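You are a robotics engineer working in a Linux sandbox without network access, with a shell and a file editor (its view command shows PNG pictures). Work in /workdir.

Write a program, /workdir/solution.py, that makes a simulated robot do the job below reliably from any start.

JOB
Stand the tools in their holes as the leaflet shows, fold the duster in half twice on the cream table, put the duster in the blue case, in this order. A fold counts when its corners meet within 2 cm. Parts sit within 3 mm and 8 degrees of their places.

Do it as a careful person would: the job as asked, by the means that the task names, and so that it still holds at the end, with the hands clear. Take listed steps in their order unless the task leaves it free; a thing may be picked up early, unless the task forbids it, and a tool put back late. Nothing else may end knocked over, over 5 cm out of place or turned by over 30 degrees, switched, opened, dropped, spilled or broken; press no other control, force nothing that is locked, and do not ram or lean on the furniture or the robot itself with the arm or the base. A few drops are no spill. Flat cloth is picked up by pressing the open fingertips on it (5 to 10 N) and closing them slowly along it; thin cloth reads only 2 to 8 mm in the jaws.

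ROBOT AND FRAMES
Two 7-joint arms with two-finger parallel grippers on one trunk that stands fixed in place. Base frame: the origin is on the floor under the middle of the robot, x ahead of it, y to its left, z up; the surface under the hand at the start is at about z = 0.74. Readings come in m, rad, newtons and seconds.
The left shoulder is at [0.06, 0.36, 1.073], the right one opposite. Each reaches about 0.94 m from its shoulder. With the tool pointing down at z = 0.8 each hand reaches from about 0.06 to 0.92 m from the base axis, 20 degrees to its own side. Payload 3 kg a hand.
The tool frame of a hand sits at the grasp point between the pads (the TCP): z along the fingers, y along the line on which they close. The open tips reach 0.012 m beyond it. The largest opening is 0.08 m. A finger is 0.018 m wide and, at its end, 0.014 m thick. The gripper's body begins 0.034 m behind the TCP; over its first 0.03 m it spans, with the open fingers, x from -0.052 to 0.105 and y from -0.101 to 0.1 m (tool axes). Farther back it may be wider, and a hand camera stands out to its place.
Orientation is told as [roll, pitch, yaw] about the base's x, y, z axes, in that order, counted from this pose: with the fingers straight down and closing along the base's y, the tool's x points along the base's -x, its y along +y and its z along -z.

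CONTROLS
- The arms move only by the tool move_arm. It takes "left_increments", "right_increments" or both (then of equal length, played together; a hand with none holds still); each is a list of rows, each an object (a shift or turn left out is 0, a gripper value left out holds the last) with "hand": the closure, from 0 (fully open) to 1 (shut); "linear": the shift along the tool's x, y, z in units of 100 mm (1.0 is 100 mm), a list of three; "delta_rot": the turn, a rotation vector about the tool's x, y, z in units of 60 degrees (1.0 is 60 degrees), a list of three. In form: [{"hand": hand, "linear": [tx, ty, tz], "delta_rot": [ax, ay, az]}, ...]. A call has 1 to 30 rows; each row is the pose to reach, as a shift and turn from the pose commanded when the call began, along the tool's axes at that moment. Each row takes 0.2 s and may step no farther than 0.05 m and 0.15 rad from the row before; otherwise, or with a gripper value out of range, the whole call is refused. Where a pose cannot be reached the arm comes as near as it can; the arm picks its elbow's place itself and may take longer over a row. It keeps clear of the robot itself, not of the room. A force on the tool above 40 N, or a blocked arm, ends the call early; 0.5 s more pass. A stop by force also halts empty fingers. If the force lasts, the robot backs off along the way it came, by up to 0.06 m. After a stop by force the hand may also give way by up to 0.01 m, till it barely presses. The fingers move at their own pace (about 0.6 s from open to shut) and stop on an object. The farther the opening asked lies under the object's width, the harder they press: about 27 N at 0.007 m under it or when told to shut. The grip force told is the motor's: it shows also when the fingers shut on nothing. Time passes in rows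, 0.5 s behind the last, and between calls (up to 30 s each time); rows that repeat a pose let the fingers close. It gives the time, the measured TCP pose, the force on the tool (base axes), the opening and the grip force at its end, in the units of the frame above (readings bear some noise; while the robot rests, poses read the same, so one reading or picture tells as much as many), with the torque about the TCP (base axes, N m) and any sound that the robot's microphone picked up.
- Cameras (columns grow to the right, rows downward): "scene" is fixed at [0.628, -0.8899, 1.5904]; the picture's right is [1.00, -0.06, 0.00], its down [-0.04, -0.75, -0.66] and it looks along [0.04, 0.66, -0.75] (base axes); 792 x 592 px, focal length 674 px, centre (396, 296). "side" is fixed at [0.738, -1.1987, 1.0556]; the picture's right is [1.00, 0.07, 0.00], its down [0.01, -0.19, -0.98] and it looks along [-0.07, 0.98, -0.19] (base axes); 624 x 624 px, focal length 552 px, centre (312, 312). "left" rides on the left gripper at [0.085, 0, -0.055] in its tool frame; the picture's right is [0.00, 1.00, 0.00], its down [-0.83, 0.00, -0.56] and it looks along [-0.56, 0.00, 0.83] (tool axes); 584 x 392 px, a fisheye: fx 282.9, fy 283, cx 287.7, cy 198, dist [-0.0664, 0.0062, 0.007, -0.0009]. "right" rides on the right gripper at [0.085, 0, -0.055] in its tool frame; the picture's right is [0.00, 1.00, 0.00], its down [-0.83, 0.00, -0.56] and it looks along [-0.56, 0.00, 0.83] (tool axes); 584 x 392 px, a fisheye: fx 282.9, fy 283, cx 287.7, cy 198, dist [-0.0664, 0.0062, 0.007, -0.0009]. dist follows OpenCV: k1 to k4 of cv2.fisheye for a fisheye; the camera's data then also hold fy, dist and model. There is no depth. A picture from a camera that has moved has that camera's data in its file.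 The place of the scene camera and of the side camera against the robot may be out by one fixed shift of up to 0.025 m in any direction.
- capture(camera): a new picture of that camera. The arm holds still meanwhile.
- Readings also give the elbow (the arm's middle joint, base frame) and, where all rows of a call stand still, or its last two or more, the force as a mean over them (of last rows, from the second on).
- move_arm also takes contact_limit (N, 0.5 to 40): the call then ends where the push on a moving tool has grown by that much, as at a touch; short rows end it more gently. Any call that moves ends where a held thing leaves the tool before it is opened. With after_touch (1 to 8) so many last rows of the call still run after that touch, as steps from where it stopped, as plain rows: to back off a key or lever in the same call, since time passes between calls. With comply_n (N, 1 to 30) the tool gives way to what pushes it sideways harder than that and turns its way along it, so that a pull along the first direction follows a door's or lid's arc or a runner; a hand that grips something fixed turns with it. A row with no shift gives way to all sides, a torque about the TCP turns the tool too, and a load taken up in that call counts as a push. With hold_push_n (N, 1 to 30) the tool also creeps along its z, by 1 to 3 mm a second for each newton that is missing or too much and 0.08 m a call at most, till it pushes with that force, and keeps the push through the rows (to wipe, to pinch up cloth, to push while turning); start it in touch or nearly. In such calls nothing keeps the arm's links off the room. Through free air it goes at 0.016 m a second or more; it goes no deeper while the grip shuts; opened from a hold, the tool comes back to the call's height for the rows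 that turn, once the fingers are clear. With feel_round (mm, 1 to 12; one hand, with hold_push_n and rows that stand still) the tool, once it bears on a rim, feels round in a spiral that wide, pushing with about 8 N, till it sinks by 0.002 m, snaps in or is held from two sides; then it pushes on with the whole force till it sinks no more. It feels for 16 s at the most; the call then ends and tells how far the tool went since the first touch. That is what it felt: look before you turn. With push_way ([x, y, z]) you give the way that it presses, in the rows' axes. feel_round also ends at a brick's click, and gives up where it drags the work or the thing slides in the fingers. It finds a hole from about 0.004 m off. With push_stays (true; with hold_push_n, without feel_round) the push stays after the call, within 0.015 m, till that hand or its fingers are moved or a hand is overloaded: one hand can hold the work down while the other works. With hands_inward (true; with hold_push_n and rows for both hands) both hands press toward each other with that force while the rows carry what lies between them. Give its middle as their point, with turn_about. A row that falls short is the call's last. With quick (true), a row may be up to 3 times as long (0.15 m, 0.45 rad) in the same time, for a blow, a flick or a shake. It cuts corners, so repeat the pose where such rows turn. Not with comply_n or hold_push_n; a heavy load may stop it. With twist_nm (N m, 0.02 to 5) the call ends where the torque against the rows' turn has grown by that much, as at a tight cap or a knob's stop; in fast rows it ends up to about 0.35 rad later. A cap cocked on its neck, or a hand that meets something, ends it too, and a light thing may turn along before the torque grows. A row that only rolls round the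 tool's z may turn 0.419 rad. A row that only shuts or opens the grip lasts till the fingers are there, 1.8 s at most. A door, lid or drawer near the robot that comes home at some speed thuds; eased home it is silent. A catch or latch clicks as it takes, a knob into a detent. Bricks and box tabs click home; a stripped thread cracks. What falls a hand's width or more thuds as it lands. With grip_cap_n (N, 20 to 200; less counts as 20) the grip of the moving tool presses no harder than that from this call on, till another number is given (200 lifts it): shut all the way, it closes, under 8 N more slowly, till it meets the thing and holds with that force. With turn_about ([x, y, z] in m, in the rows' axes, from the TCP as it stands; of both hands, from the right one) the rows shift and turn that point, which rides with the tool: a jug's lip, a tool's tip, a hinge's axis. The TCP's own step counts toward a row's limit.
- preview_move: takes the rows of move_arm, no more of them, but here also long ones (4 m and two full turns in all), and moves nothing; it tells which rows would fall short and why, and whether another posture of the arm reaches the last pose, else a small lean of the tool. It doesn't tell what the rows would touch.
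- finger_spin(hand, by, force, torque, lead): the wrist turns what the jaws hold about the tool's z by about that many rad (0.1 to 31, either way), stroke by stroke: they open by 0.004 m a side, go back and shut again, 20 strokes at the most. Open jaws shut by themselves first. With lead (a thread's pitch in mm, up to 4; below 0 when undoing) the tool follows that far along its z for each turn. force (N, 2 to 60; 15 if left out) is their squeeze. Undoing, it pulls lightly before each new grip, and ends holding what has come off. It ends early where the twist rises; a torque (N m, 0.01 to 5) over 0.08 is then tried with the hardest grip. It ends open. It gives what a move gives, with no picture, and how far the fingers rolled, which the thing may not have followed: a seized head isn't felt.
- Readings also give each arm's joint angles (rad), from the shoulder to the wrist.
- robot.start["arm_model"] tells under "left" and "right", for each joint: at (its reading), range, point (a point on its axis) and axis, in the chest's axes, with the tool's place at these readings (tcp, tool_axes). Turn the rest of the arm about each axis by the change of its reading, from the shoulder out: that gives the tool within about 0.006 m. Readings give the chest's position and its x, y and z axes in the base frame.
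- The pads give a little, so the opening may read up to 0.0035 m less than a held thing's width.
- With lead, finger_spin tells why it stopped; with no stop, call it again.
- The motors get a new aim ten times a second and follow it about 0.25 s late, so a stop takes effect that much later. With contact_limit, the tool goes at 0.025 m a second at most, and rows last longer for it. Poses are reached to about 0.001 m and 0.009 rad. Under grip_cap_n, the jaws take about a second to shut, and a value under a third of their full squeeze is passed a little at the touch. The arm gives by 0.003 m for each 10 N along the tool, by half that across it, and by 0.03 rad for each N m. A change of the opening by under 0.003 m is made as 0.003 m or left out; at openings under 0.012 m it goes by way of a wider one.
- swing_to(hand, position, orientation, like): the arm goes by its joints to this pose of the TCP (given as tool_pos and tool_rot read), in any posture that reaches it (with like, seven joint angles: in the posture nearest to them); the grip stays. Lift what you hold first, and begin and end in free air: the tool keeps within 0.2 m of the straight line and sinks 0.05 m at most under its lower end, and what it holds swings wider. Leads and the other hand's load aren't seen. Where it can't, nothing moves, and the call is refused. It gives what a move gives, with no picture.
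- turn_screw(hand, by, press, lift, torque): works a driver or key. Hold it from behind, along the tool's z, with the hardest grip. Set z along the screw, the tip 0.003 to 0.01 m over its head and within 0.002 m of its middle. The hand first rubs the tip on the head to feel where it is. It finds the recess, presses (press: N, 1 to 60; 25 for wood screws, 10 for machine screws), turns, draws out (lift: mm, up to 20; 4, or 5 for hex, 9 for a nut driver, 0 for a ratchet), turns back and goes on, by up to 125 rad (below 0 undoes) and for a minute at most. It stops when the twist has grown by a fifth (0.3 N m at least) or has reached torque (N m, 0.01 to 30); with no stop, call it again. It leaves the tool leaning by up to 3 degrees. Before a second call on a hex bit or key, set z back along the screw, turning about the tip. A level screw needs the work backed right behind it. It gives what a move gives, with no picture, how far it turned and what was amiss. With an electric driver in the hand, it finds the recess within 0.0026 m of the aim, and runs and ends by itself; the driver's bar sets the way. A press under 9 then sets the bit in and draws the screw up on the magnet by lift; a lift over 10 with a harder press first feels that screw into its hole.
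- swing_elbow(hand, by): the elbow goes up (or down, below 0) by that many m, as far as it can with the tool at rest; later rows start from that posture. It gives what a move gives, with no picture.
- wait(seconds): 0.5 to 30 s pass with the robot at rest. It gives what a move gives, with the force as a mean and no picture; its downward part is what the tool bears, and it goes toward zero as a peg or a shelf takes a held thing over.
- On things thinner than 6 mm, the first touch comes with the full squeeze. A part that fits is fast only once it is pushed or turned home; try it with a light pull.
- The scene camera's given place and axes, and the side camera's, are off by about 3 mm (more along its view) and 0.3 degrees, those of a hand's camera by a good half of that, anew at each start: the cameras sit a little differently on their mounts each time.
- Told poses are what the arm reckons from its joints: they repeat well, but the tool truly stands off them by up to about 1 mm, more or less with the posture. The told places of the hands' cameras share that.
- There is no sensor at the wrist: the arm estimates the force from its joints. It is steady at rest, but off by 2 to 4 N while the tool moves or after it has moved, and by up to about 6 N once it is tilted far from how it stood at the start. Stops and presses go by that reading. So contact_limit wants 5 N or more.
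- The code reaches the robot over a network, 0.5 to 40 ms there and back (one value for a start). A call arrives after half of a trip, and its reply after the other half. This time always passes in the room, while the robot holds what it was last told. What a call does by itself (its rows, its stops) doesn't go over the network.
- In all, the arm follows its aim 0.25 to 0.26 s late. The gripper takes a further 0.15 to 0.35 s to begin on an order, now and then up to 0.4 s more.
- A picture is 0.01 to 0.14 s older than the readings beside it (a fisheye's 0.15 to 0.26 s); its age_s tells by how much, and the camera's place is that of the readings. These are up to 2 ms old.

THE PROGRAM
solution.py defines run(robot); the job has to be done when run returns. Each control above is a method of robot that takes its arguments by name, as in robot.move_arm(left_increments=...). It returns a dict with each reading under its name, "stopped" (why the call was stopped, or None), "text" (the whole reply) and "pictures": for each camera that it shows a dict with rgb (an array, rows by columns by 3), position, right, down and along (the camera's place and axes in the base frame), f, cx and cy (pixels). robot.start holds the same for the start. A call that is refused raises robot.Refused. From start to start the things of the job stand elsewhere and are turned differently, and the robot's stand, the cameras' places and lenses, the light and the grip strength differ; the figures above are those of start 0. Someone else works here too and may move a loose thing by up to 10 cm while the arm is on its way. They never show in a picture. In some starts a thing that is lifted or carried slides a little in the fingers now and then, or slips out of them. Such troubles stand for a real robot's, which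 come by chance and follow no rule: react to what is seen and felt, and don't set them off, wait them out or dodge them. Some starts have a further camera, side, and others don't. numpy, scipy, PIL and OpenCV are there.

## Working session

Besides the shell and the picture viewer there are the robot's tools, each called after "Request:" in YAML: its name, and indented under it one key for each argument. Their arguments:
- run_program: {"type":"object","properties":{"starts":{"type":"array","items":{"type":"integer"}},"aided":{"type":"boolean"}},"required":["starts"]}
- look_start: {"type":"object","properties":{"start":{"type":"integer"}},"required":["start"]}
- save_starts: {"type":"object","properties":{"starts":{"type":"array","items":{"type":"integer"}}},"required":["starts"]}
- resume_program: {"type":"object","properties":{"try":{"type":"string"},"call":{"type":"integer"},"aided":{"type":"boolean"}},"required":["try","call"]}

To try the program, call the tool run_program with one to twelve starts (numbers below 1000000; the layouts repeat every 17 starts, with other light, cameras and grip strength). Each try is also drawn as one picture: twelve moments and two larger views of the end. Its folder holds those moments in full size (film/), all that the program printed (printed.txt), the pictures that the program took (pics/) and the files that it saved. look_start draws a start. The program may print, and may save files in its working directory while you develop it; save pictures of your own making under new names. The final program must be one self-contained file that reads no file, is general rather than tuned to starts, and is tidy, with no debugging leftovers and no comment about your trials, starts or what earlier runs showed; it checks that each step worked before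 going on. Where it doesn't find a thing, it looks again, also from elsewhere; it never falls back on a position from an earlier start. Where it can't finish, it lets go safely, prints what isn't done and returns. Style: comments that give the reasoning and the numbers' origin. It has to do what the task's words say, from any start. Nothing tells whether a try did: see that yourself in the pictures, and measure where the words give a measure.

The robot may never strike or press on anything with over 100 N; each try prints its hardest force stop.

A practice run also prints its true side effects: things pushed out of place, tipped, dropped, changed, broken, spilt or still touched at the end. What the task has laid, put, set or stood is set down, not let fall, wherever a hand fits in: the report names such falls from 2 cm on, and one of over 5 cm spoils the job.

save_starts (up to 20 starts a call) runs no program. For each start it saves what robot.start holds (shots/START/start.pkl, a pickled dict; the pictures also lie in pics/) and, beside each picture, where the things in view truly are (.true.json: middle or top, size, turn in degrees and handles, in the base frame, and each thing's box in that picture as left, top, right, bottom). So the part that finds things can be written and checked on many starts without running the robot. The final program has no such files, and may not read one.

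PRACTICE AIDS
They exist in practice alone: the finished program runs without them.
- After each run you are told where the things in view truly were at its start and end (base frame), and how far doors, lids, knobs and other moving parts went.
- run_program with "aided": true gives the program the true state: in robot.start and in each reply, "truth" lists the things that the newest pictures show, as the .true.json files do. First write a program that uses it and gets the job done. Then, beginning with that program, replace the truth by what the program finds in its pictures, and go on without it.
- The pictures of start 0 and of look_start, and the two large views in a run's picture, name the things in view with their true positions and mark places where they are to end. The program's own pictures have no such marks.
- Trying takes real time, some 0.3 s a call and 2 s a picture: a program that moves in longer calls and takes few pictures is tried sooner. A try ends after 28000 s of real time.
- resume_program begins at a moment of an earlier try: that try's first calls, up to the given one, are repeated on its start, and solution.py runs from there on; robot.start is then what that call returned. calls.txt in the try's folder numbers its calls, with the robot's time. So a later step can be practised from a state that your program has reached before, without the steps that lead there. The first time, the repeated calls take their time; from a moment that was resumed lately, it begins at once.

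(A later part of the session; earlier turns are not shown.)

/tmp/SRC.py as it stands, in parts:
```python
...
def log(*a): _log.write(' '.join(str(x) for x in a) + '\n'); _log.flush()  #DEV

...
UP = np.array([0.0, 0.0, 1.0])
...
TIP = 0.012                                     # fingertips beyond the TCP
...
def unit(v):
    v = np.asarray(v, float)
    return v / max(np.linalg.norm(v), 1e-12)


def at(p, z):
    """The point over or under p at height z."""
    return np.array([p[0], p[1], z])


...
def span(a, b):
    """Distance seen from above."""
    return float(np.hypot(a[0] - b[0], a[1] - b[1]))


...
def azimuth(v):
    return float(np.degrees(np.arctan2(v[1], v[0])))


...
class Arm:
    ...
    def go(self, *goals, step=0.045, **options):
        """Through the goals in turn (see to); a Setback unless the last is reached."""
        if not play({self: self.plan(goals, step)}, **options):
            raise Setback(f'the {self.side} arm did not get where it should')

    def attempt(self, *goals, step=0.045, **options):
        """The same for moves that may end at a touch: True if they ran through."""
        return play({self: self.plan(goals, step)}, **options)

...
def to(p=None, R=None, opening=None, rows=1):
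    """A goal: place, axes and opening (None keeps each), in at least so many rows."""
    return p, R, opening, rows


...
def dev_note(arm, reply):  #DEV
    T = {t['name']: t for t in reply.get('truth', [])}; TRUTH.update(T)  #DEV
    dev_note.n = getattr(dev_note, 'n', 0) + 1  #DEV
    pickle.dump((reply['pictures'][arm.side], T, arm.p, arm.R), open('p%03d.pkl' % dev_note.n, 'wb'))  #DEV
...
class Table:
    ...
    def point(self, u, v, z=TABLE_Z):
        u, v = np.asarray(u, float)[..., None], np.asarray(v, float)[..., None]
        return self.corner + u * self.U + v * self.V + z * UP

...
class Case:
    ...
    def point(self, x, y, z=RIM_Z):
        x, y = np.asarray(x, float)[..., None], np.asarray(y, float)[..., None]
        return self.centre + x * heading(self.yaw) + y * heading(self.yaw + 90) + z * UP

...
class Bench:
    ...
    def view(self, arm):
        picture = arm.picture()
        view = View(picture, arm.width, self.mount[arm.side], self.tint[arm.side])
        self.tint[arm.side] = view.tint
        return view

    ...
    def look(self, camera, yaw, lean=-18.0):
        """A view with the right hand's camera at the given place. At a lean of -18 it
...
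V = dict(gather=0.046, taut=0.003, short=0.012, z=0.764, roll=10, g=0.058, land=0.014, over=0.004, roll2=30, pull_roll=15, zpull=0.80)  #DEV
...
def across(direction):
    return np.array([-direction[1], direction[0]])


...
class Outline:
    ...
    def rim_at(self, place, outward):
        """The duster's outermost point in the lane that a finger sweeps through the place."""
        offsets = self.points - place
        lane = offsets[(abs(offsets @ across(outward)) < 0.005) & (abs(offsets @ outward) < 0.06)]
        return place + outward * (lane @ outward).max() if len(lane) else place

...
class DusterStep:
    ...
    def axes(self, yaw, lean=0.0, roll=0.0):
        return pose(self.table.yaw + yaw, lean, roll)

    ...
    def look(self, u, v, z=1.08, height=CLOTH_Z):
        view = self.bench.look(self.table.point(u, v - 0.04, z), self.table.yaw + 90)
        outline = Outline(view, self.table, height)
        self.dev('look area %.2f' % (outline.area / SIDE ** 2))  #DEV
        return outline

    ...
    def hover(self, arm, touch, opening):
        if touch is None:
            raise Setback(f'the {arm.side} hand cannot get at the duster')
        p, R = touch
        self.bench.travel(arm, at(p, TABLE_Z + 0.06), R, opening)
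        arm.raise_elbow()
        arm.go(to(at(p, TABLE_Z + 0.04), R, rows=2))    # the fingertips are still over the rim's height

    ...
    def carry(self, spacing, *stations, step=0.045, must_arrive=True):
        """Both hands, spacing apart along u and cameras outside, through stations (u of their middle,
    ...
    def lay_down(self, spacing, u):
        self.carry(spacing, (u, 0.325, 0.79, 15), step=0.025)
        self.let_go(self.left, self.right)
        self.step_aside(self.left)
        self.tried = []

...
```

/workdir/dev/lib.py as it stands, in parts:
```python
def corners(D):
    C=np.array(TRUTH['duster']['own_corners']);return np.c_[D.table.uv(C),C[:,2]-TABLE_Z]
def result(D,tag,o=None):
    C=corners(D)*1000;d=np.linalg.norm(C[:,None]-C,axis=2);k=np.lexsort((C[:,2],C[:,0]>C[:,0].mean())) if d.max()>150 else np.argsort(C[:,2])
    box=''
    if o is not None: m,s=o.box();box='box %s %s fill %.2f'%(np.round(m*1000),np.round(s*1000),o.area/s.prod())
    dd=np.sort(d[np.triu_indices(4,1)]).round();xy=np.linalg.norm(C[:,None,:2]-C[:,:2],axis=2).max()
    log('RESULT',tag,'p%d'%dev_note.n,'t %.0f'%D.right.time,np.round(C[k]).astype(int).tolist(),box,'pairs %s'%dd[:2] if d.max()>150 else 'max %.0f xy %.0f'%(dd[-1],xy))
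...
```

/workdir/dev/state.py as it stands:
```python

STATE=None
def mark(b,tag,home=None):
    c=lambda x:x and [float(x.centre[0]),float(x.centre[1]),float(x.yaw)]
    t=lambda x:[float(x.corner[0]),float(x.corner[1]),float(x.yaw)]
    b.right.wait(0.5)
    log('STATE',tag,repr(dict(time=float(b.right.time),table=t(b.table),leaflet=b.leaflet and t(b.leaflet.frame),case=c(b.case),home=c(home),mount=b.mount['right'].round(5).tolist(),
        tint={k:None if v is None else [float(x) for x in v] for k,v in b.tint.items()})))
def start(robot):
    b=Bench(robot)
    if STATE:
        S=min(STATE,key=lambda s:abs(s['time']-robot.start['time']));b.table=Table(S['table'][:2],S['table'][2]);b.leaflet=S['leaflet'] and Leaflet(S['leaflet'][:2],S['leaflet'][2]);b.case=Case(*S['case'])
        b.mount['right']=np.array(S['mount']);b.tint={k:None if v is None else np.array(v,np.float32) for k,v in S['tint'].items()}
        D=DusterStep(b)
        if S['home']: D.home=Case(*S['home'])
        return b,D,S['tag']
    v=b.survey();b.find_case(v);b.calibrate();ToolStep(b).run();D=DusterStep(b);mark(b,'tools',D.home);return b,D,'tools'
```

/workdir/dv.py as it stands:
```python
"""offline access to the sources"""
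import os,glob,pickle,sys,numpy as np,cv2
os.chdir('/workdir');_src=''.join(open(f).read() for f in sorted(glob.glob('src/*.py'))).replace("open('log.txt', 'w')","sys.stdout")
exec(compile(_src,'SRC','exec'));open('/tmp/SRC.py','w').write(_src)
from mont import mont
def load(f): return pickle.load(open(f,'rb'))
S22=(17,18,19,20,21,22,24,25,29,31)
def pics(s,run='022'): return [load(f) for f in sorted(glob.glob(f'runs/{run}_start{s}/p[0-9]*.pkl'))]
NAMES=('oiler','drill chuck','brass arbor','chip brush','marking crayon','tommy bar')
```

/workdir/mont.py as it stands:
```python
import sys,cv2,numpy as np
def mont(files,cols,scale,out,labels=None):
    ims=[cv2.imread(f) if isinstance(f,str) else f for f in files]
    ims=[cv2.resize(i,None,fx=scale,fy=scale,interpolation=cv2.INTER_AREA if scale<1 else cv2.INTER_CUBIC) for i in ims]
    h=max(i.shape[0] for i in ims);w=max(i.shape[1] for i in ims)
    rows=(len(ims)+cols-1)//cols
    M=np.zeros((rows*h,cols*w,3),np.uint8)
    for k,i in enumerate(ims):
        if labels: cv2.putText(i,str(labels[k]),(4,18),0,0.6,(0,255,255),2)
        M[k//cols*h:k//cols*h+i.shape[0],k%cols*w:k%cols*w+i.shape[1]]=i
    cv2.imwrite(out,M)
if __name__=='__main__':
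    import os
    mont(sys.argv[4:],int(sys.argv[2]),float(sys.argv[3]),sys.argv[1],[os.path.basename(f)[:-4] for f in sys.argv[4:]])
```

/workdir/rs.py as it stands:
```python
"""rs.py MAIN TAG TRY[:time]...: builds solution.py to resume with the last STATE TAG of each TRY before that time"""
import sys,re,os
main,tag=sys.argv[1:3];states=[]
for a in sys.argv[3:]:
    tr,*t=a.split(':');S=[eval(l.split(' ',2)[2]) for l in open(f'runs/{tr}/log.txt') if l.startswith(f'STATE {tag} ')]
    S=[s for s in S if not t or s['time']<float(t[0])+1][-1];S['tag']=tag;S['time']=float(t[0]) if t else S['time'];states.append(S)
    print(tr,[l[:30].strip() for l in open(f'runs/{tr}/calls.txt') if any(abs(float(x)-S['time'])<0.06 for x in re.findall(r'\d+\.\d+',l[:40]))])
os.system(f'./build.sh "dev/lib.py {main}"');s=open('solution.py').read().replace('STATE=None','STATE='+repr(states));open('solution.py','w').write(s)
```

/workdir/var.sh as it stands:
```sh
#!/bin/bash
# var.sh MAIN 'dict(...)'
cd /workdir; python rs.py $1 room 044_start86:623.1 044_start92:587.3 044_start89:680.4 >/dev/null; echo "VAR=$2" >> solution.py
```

View /workdir/v/a.png

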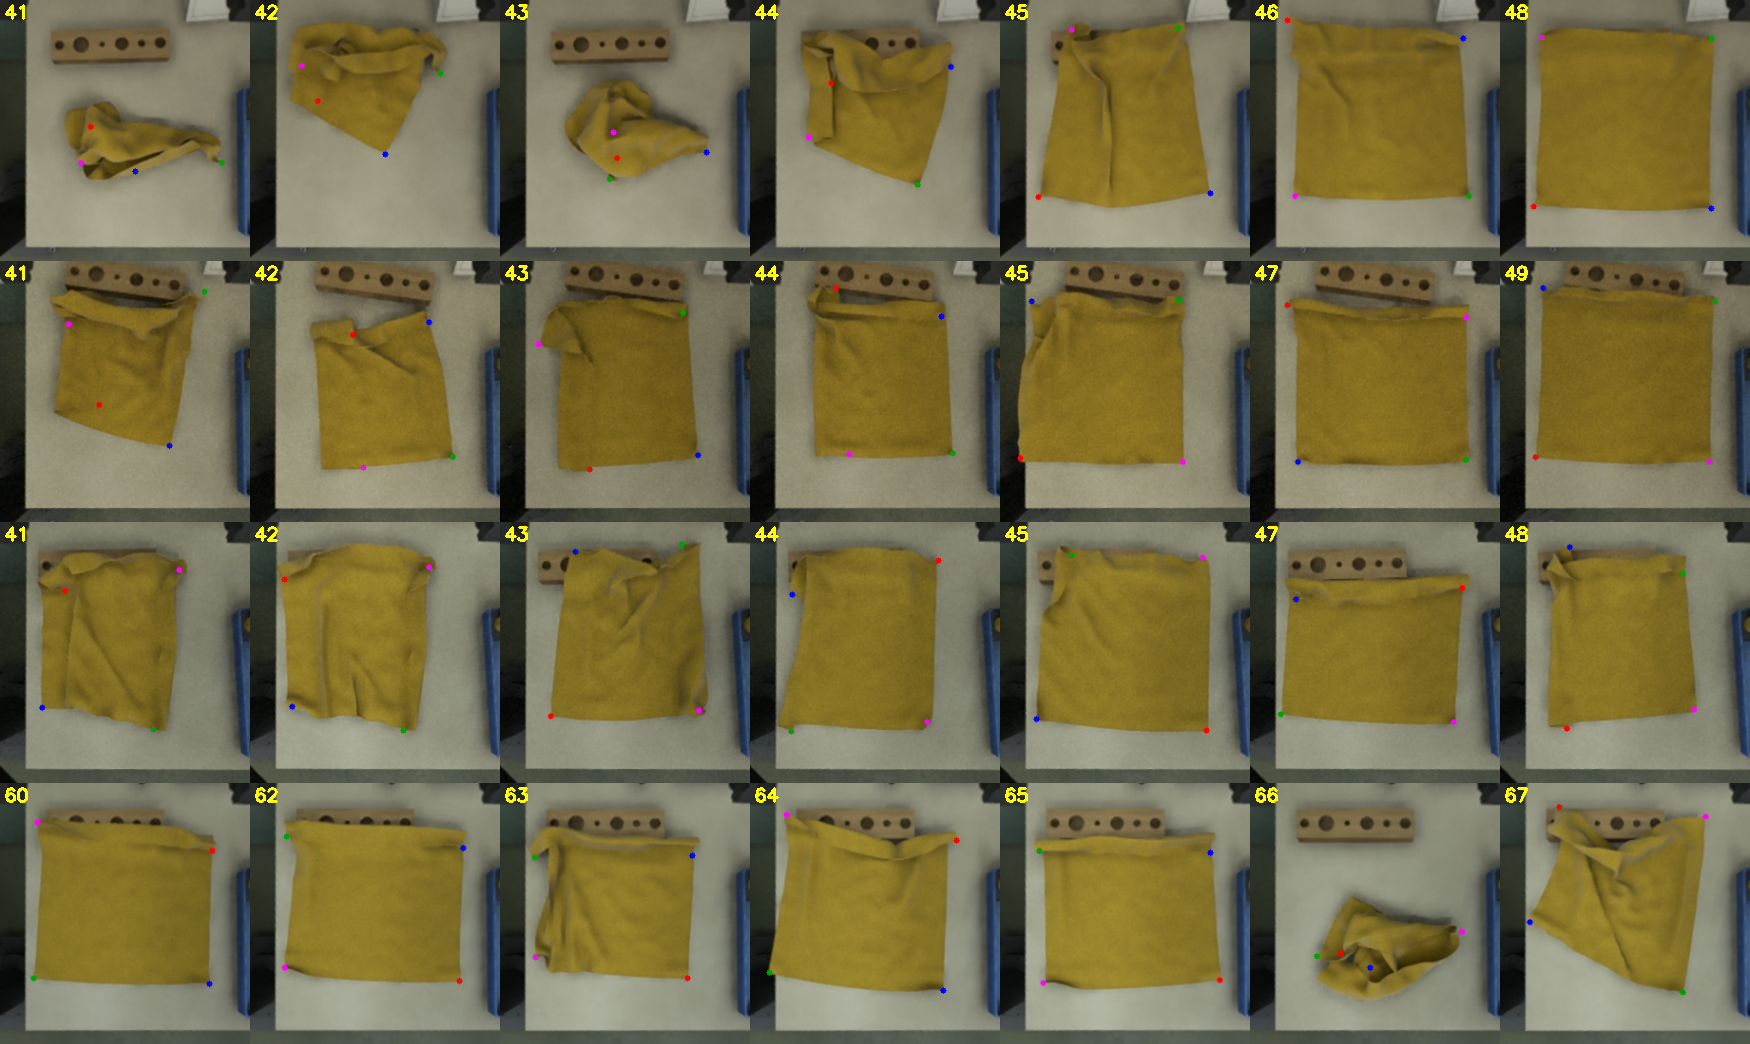

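```bash
cd /workdir
cat > dev/m14.py <<'E'
def run(robot):
    V.update(VAR);b,D,tag=start(robot);L,R,tb=D.left,D.right,D.table
    s=span(L.p,R.p);D.carry(s,(0.17,0.33,0.83,0),step=0.03);D.lay_down(s,0.17);o=D.look(0.17,0.19,1.1)
    for du,g,roll in V['tests']:
        b.view(R);C=corners(D);F=C[np.argsort(C[:,1])[:2]];a,c=F[np.argsort(F[:,0])][:,:2];along=unit(c-a);out=-across(along)
        o=D.look(0.17,0.19,1.05);w=min(g+0.012,0.08);place=o.rim_at(c-du*along,out)+(w/2-g)*out
        Rr=D.axes(azimuth(-along),0,roll);p=tb.point(*place)-TIP*Rr[:,2];D.hover(R,(p,Rr),w)
        R.attempt(to(at(p,0.745),Rr,rows=12),contact_limit=6);log('TEST',du,g,roll,'z',R.p[2],'first picture',dev_note.n+1)
        for stop in (g-0.008,g*0.55,0.0125,0.0):
            rows=[to(opening=x) for x in np.linspace(R.width,stop,2+int((R.width-stop)/0.004))[1:]] if stop else [to(opening=0.0,rows=3)]
            R.attempt(to(),*rows,hold_push_n=7,push_way=(R.R.T@-UP).tolist(),push_stays=True);b.view(R);log(' w %.4f z %.4f'%(R.width,R.p[2]))
        R.go(to(R.p+0.05*UP+0.0*tb.V,rows=4));b.view(R);log(' up w %.4f'%R.width)
        R.go(to(R.p+0.01*tb.V*-1-0.015*UP,rows=2),to(opening=0.08),to(rows=2));b.view(R);result(D,'after')
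E
./var.sh dev/m14.py 'dict(tests=((0.012,0.028,0),(0.08,0.02,0),(0.15,0.04,0),(0.22,0.06,0)))'
```

```text
(no output)
```

Request:
resume_program:
  try: "044_start89"
  call: 306
  aided: true

```text
start 89: the program ran to its end; ended at 829 s after 116 calls; force stops 2, the hardest at 40 N; side effects: none; picture: runs/056_start89/film.png
truly, at the start (base frame, m): blue case middle [0.447, -0.242, 0.753], turned -46.0 degrees; oiler middle [0.524, -0.049, 0.784], turned -44.0 degrees; drill chuck middle [0.635, -0.088, 0.766], turned 68.0 degrees; brass arbor middle [0.616, -0.138, 0.773], turned -44.0 degrees; chip brush middle [0.499, -0.025, 0.787], turned -44.0 degrees; marking crayon middle [0.595, -0.117, 0.781], turned -44.0 degrees; tommy bar middle [0.548, -0.073, 0.778], turned -44.0 degrees; duster middle [0.62, -0.355, 0.755], its own corners [[0.659, -0.246, 0.741], [0.687, -0.33, 0.741], [0.621, -0.457, 0.741], [0.51, -0.356, 0.741]], 33% lying open; cream table top [0.923, -0.47, 0.74], turned -45.0 degrees; blue case inside top [0.43, -0.258, 0.744], turned -46.0 degrees; tool block middle [0.558, -0.082, 0.749], turned -44.0 degrees
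truly, at the end (base frame, m): blue case middle [0.654, -0.451, 0.753], turned -44.0 degrees; oiler middle [0.665, -0.333, 0.784], turned -92.0 degrees; drill chuck middle [0.691, -0.357, 0.772], turned -18.0 degrees; brass arbor middle [0.715, -0.381, 0.773], turned -61.0 degrees; chip brush middle [0.736, -0.402, 0.787], turned -12.0 degrees; marking crayon middle [0.756, -0.42, 0.781], turned 10.0 degrees; tommy bar middle [0.775, -0.44, 0.778], turned 65.0 degrees; duster middle [0.451, -0.212, 0.746], its own corners [[0.292, -0.171, 0.755], [0.402, -0.098, 0.742], [0.63, -0.25, 0.746], [0.449, -0.377, 0.742]], 66% lying open; blue case inside top [0.638, -0.468, 0.744], turned -44.0 degrees; tool block middle [0.558, -0.082, 0.749], turned -44.0 degrees
```

```bash
cd /workdir; grep -hE 'TEST| w 0.0... z| up|RESULT|!' runs/056*/log.txt | cut -c1-200; cat > fz.py <<'E'
"""fz.py RUN n,n,...: zoom on the fingertips (upright) -> v/a.png"""
from dv import *
run=glob.glob(f'runs/{sys.argv[1]}*')[0];ims=[];lab=[]
for n in eval(sys.argv[2]):
    pic,T,p,R=load(f'{run}/p{n:03d}.pkl');im=pic['rgb'][170:350,178:398,::-1][::-1,::-1]
    ims.append(cv2.resize(im,None,fx=1.3,fy=1.3,interpolation=cv2.INTER_CUBIC));lab.append(str(n))
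mont(ims,6,1,'v/a.png',lab)
E
python fz.py 056 '[4+8*i+j for i in range(4) for j in range(6)]'
```

```text
TEST 0.012 0.028 0 z 0.7543 first picture 4
 w 0.0193 z 0.7540
 w 0.0161 z 0.7538
 w 0.0115 z 0.7539
 w 0.0030 z 0.7539
 up w 0.0030
RESULT after p9 t 732 [[-9, 122, -1], [37, 313, 21], [315, 308, 2], [281, 88, 2]]  pairs [198. 223.]
TEST 0.08 0.02 0 z 0.7539 first picture 12
 w 0.0133 z 0.7539
 w 0.0126 z 0.7539
 w 0.0131 z 0.7536
 w 0.0074 z 0.7539
 up w 0.0018
RESULT after p17 t 763 [[-8, 117, 0], [46, 303, 7], [271, 69, 1], [322, 293, 3]]  pairs [194. 229.]
TEST 0.15 0.04 0 z 0.7539 first picture 20
 w 0.0313 z 0.7536
 w 0.0207 z 0.7536
 w 0.0122 z 0.7537
[788] ! right p [ 0.3883 -0.2534  0.7537] off [-0.0024 -0.0013  0.    ] ang 0.5 q [ 0.379  0.33   0.014  2.817  0.328 -0.003 -2.121] F [-2.8  1.9  1.2] stopped in row 4 (right hand): the force on the 
 w 0.0025 z 0.7537
 up w 0.0025
RESULT after p25 t 795 [[11, 91, 1], [43, 274, 2], [258, 59, 2], [315, 285, 5]]  pairs [186. 233.]
TEST 0.22 0.06 0 z 0.7541 first picture 28
 w 0.0529 z 0.7532
 w 0.0336 z 0.7536
[820] ! right p [ 0.3254 -0.199   0.7538] off [-0.0003 -0.0005  0.0002] ang 0.2 q [ 0.546  0.304  0.072  2.918  0.272 -0.087 -1.888] F [-2.6 -1.8  0.9] stopped in row 7 (right hand): the held thing le
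 w 0.0129 z 0.7539
[823] ! right p [ 0.3271 -0.1982  0.7537] off [ 0.001   0.0002 -0.0002] ang 0.3 q [ 0.531  0.309  0.082  2.918  0.265 -0.098 -1.888] F [-2.6  1.8  4.7] stopped in row 2 (right hand): the force on the 
 w 0.0030 z 0.7538
 up w 0.0030
RESULT after p33 t 829 [[24, 222, 2], [-2, 92, 15], [255, 57, 2], [293, 275, 6]]  pairs [133. 221.]
```

View /workdir/v/a.png

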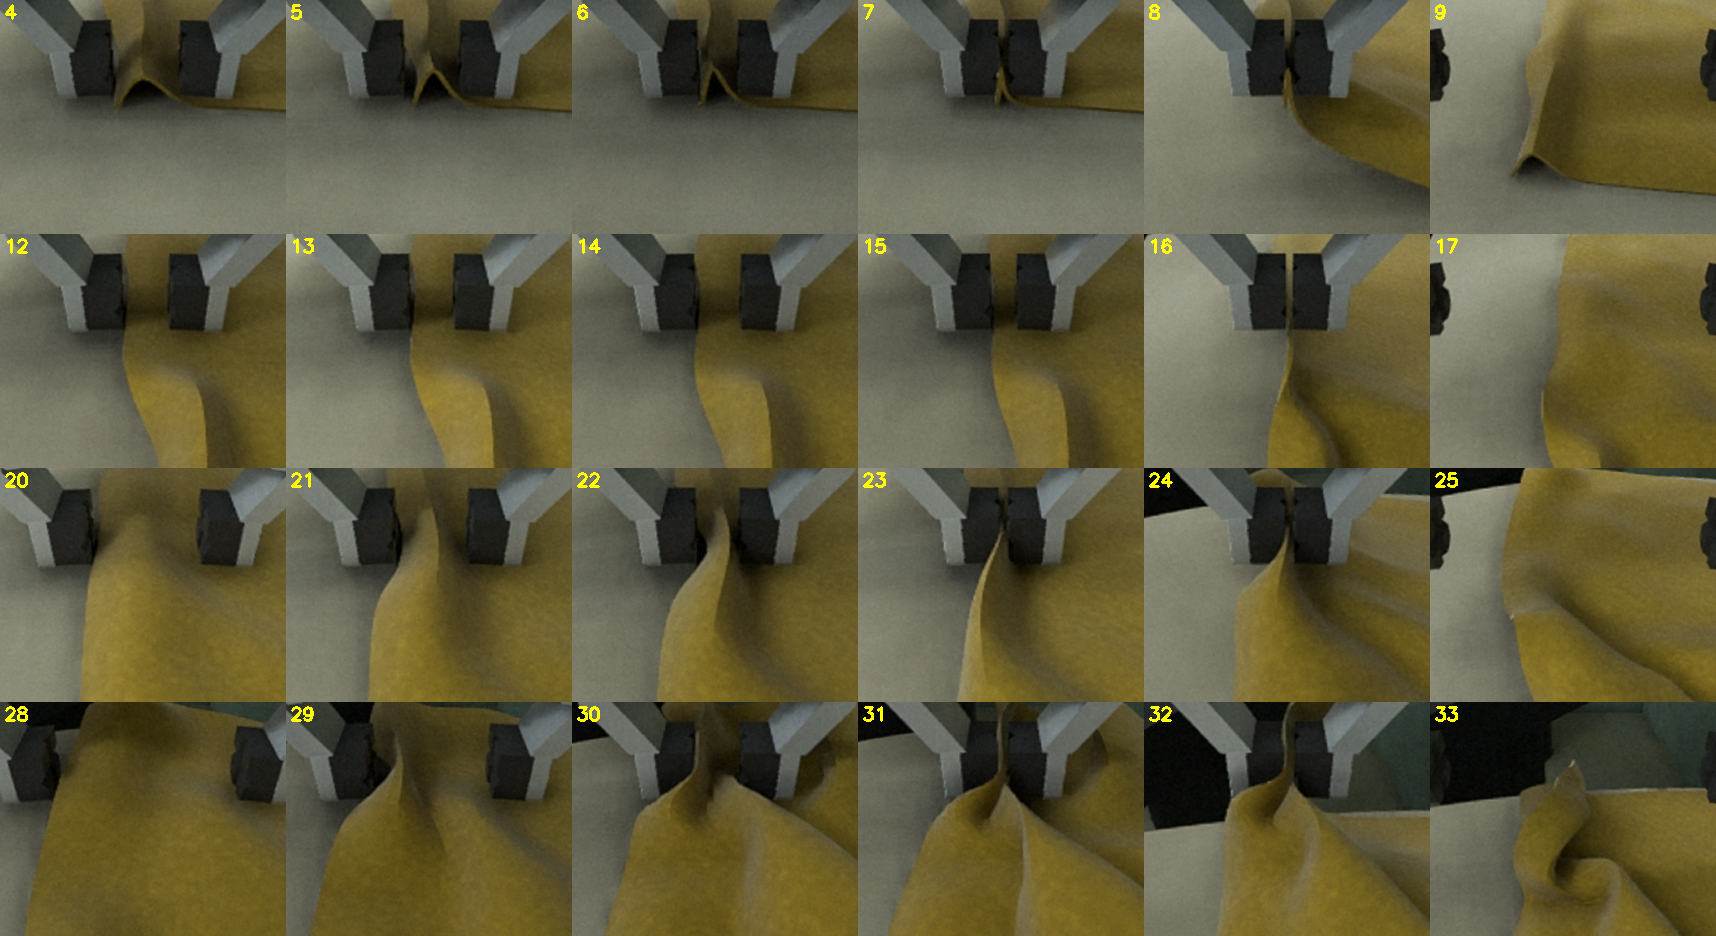

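```bash
cd /workdir; ls; wc -l src/*.py dev/*.py; cat build.sh
```

```text
build.sh
cm.py
cz.py
dev
dv.py
ed.py
fz.py
geo.py
ik.py
kz.py
lay.py
lg.sh
looks.py
mont.py
pics
pv.py
pz.py
rs.py
runs
shots
show.sh
sm.sh
snaps.py
solution.py
src
start0
tr.py
v
var.sh
zoom.py
   267 src/10_motion.py
   110 src/20_view.py
   104 src/25_table.py
   269 src/30_things.py
   121 src/40_bench.py
   238 src/50_tools.py
    84 src/60_case.py
   499 src/70_duster.py
    93 dev/base0.py
    84 dev/base1.py
    21 dev/c1.py
    33 dev/d1.py
    20 dev/e1.py
    23 dev/e2.py
    37 dev/e3.py
    28 dev/e4.py
    11 dev/e5.py
    18 dev/e6.py
    11 dev/lib.py
     3 dev/m1.py
    12 dev/m10.py
    17 dev/m11.py
    12 dev/m12.py
    24 dev/m13.py
    13 dev/m14.py
    15 dev/m2.py
    11 dev/m3.py
     8 dev/m4.py
    13 dev/m5.py
    26 dev/m6.py
    29 dev/m7.py
    30 dev/m8.py
    46 dev/m9.py
   458 dev/old70.py
   478 dev/old70b.py
   493 dev/old70c.py
    17 dev/state.py
  3776 total
#!/bin/bash
# build.sh [dev main]  -> solution.py (with #DEV lines)
cd /workdir; if [ -n "$1" ]; then cat $(ls src/*.py | grep -v 90_) dev/state.py $1; else cat src/*.py; fi > solution.py; python -c "import ast;ast.parse(open('solution.py').read())"
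```

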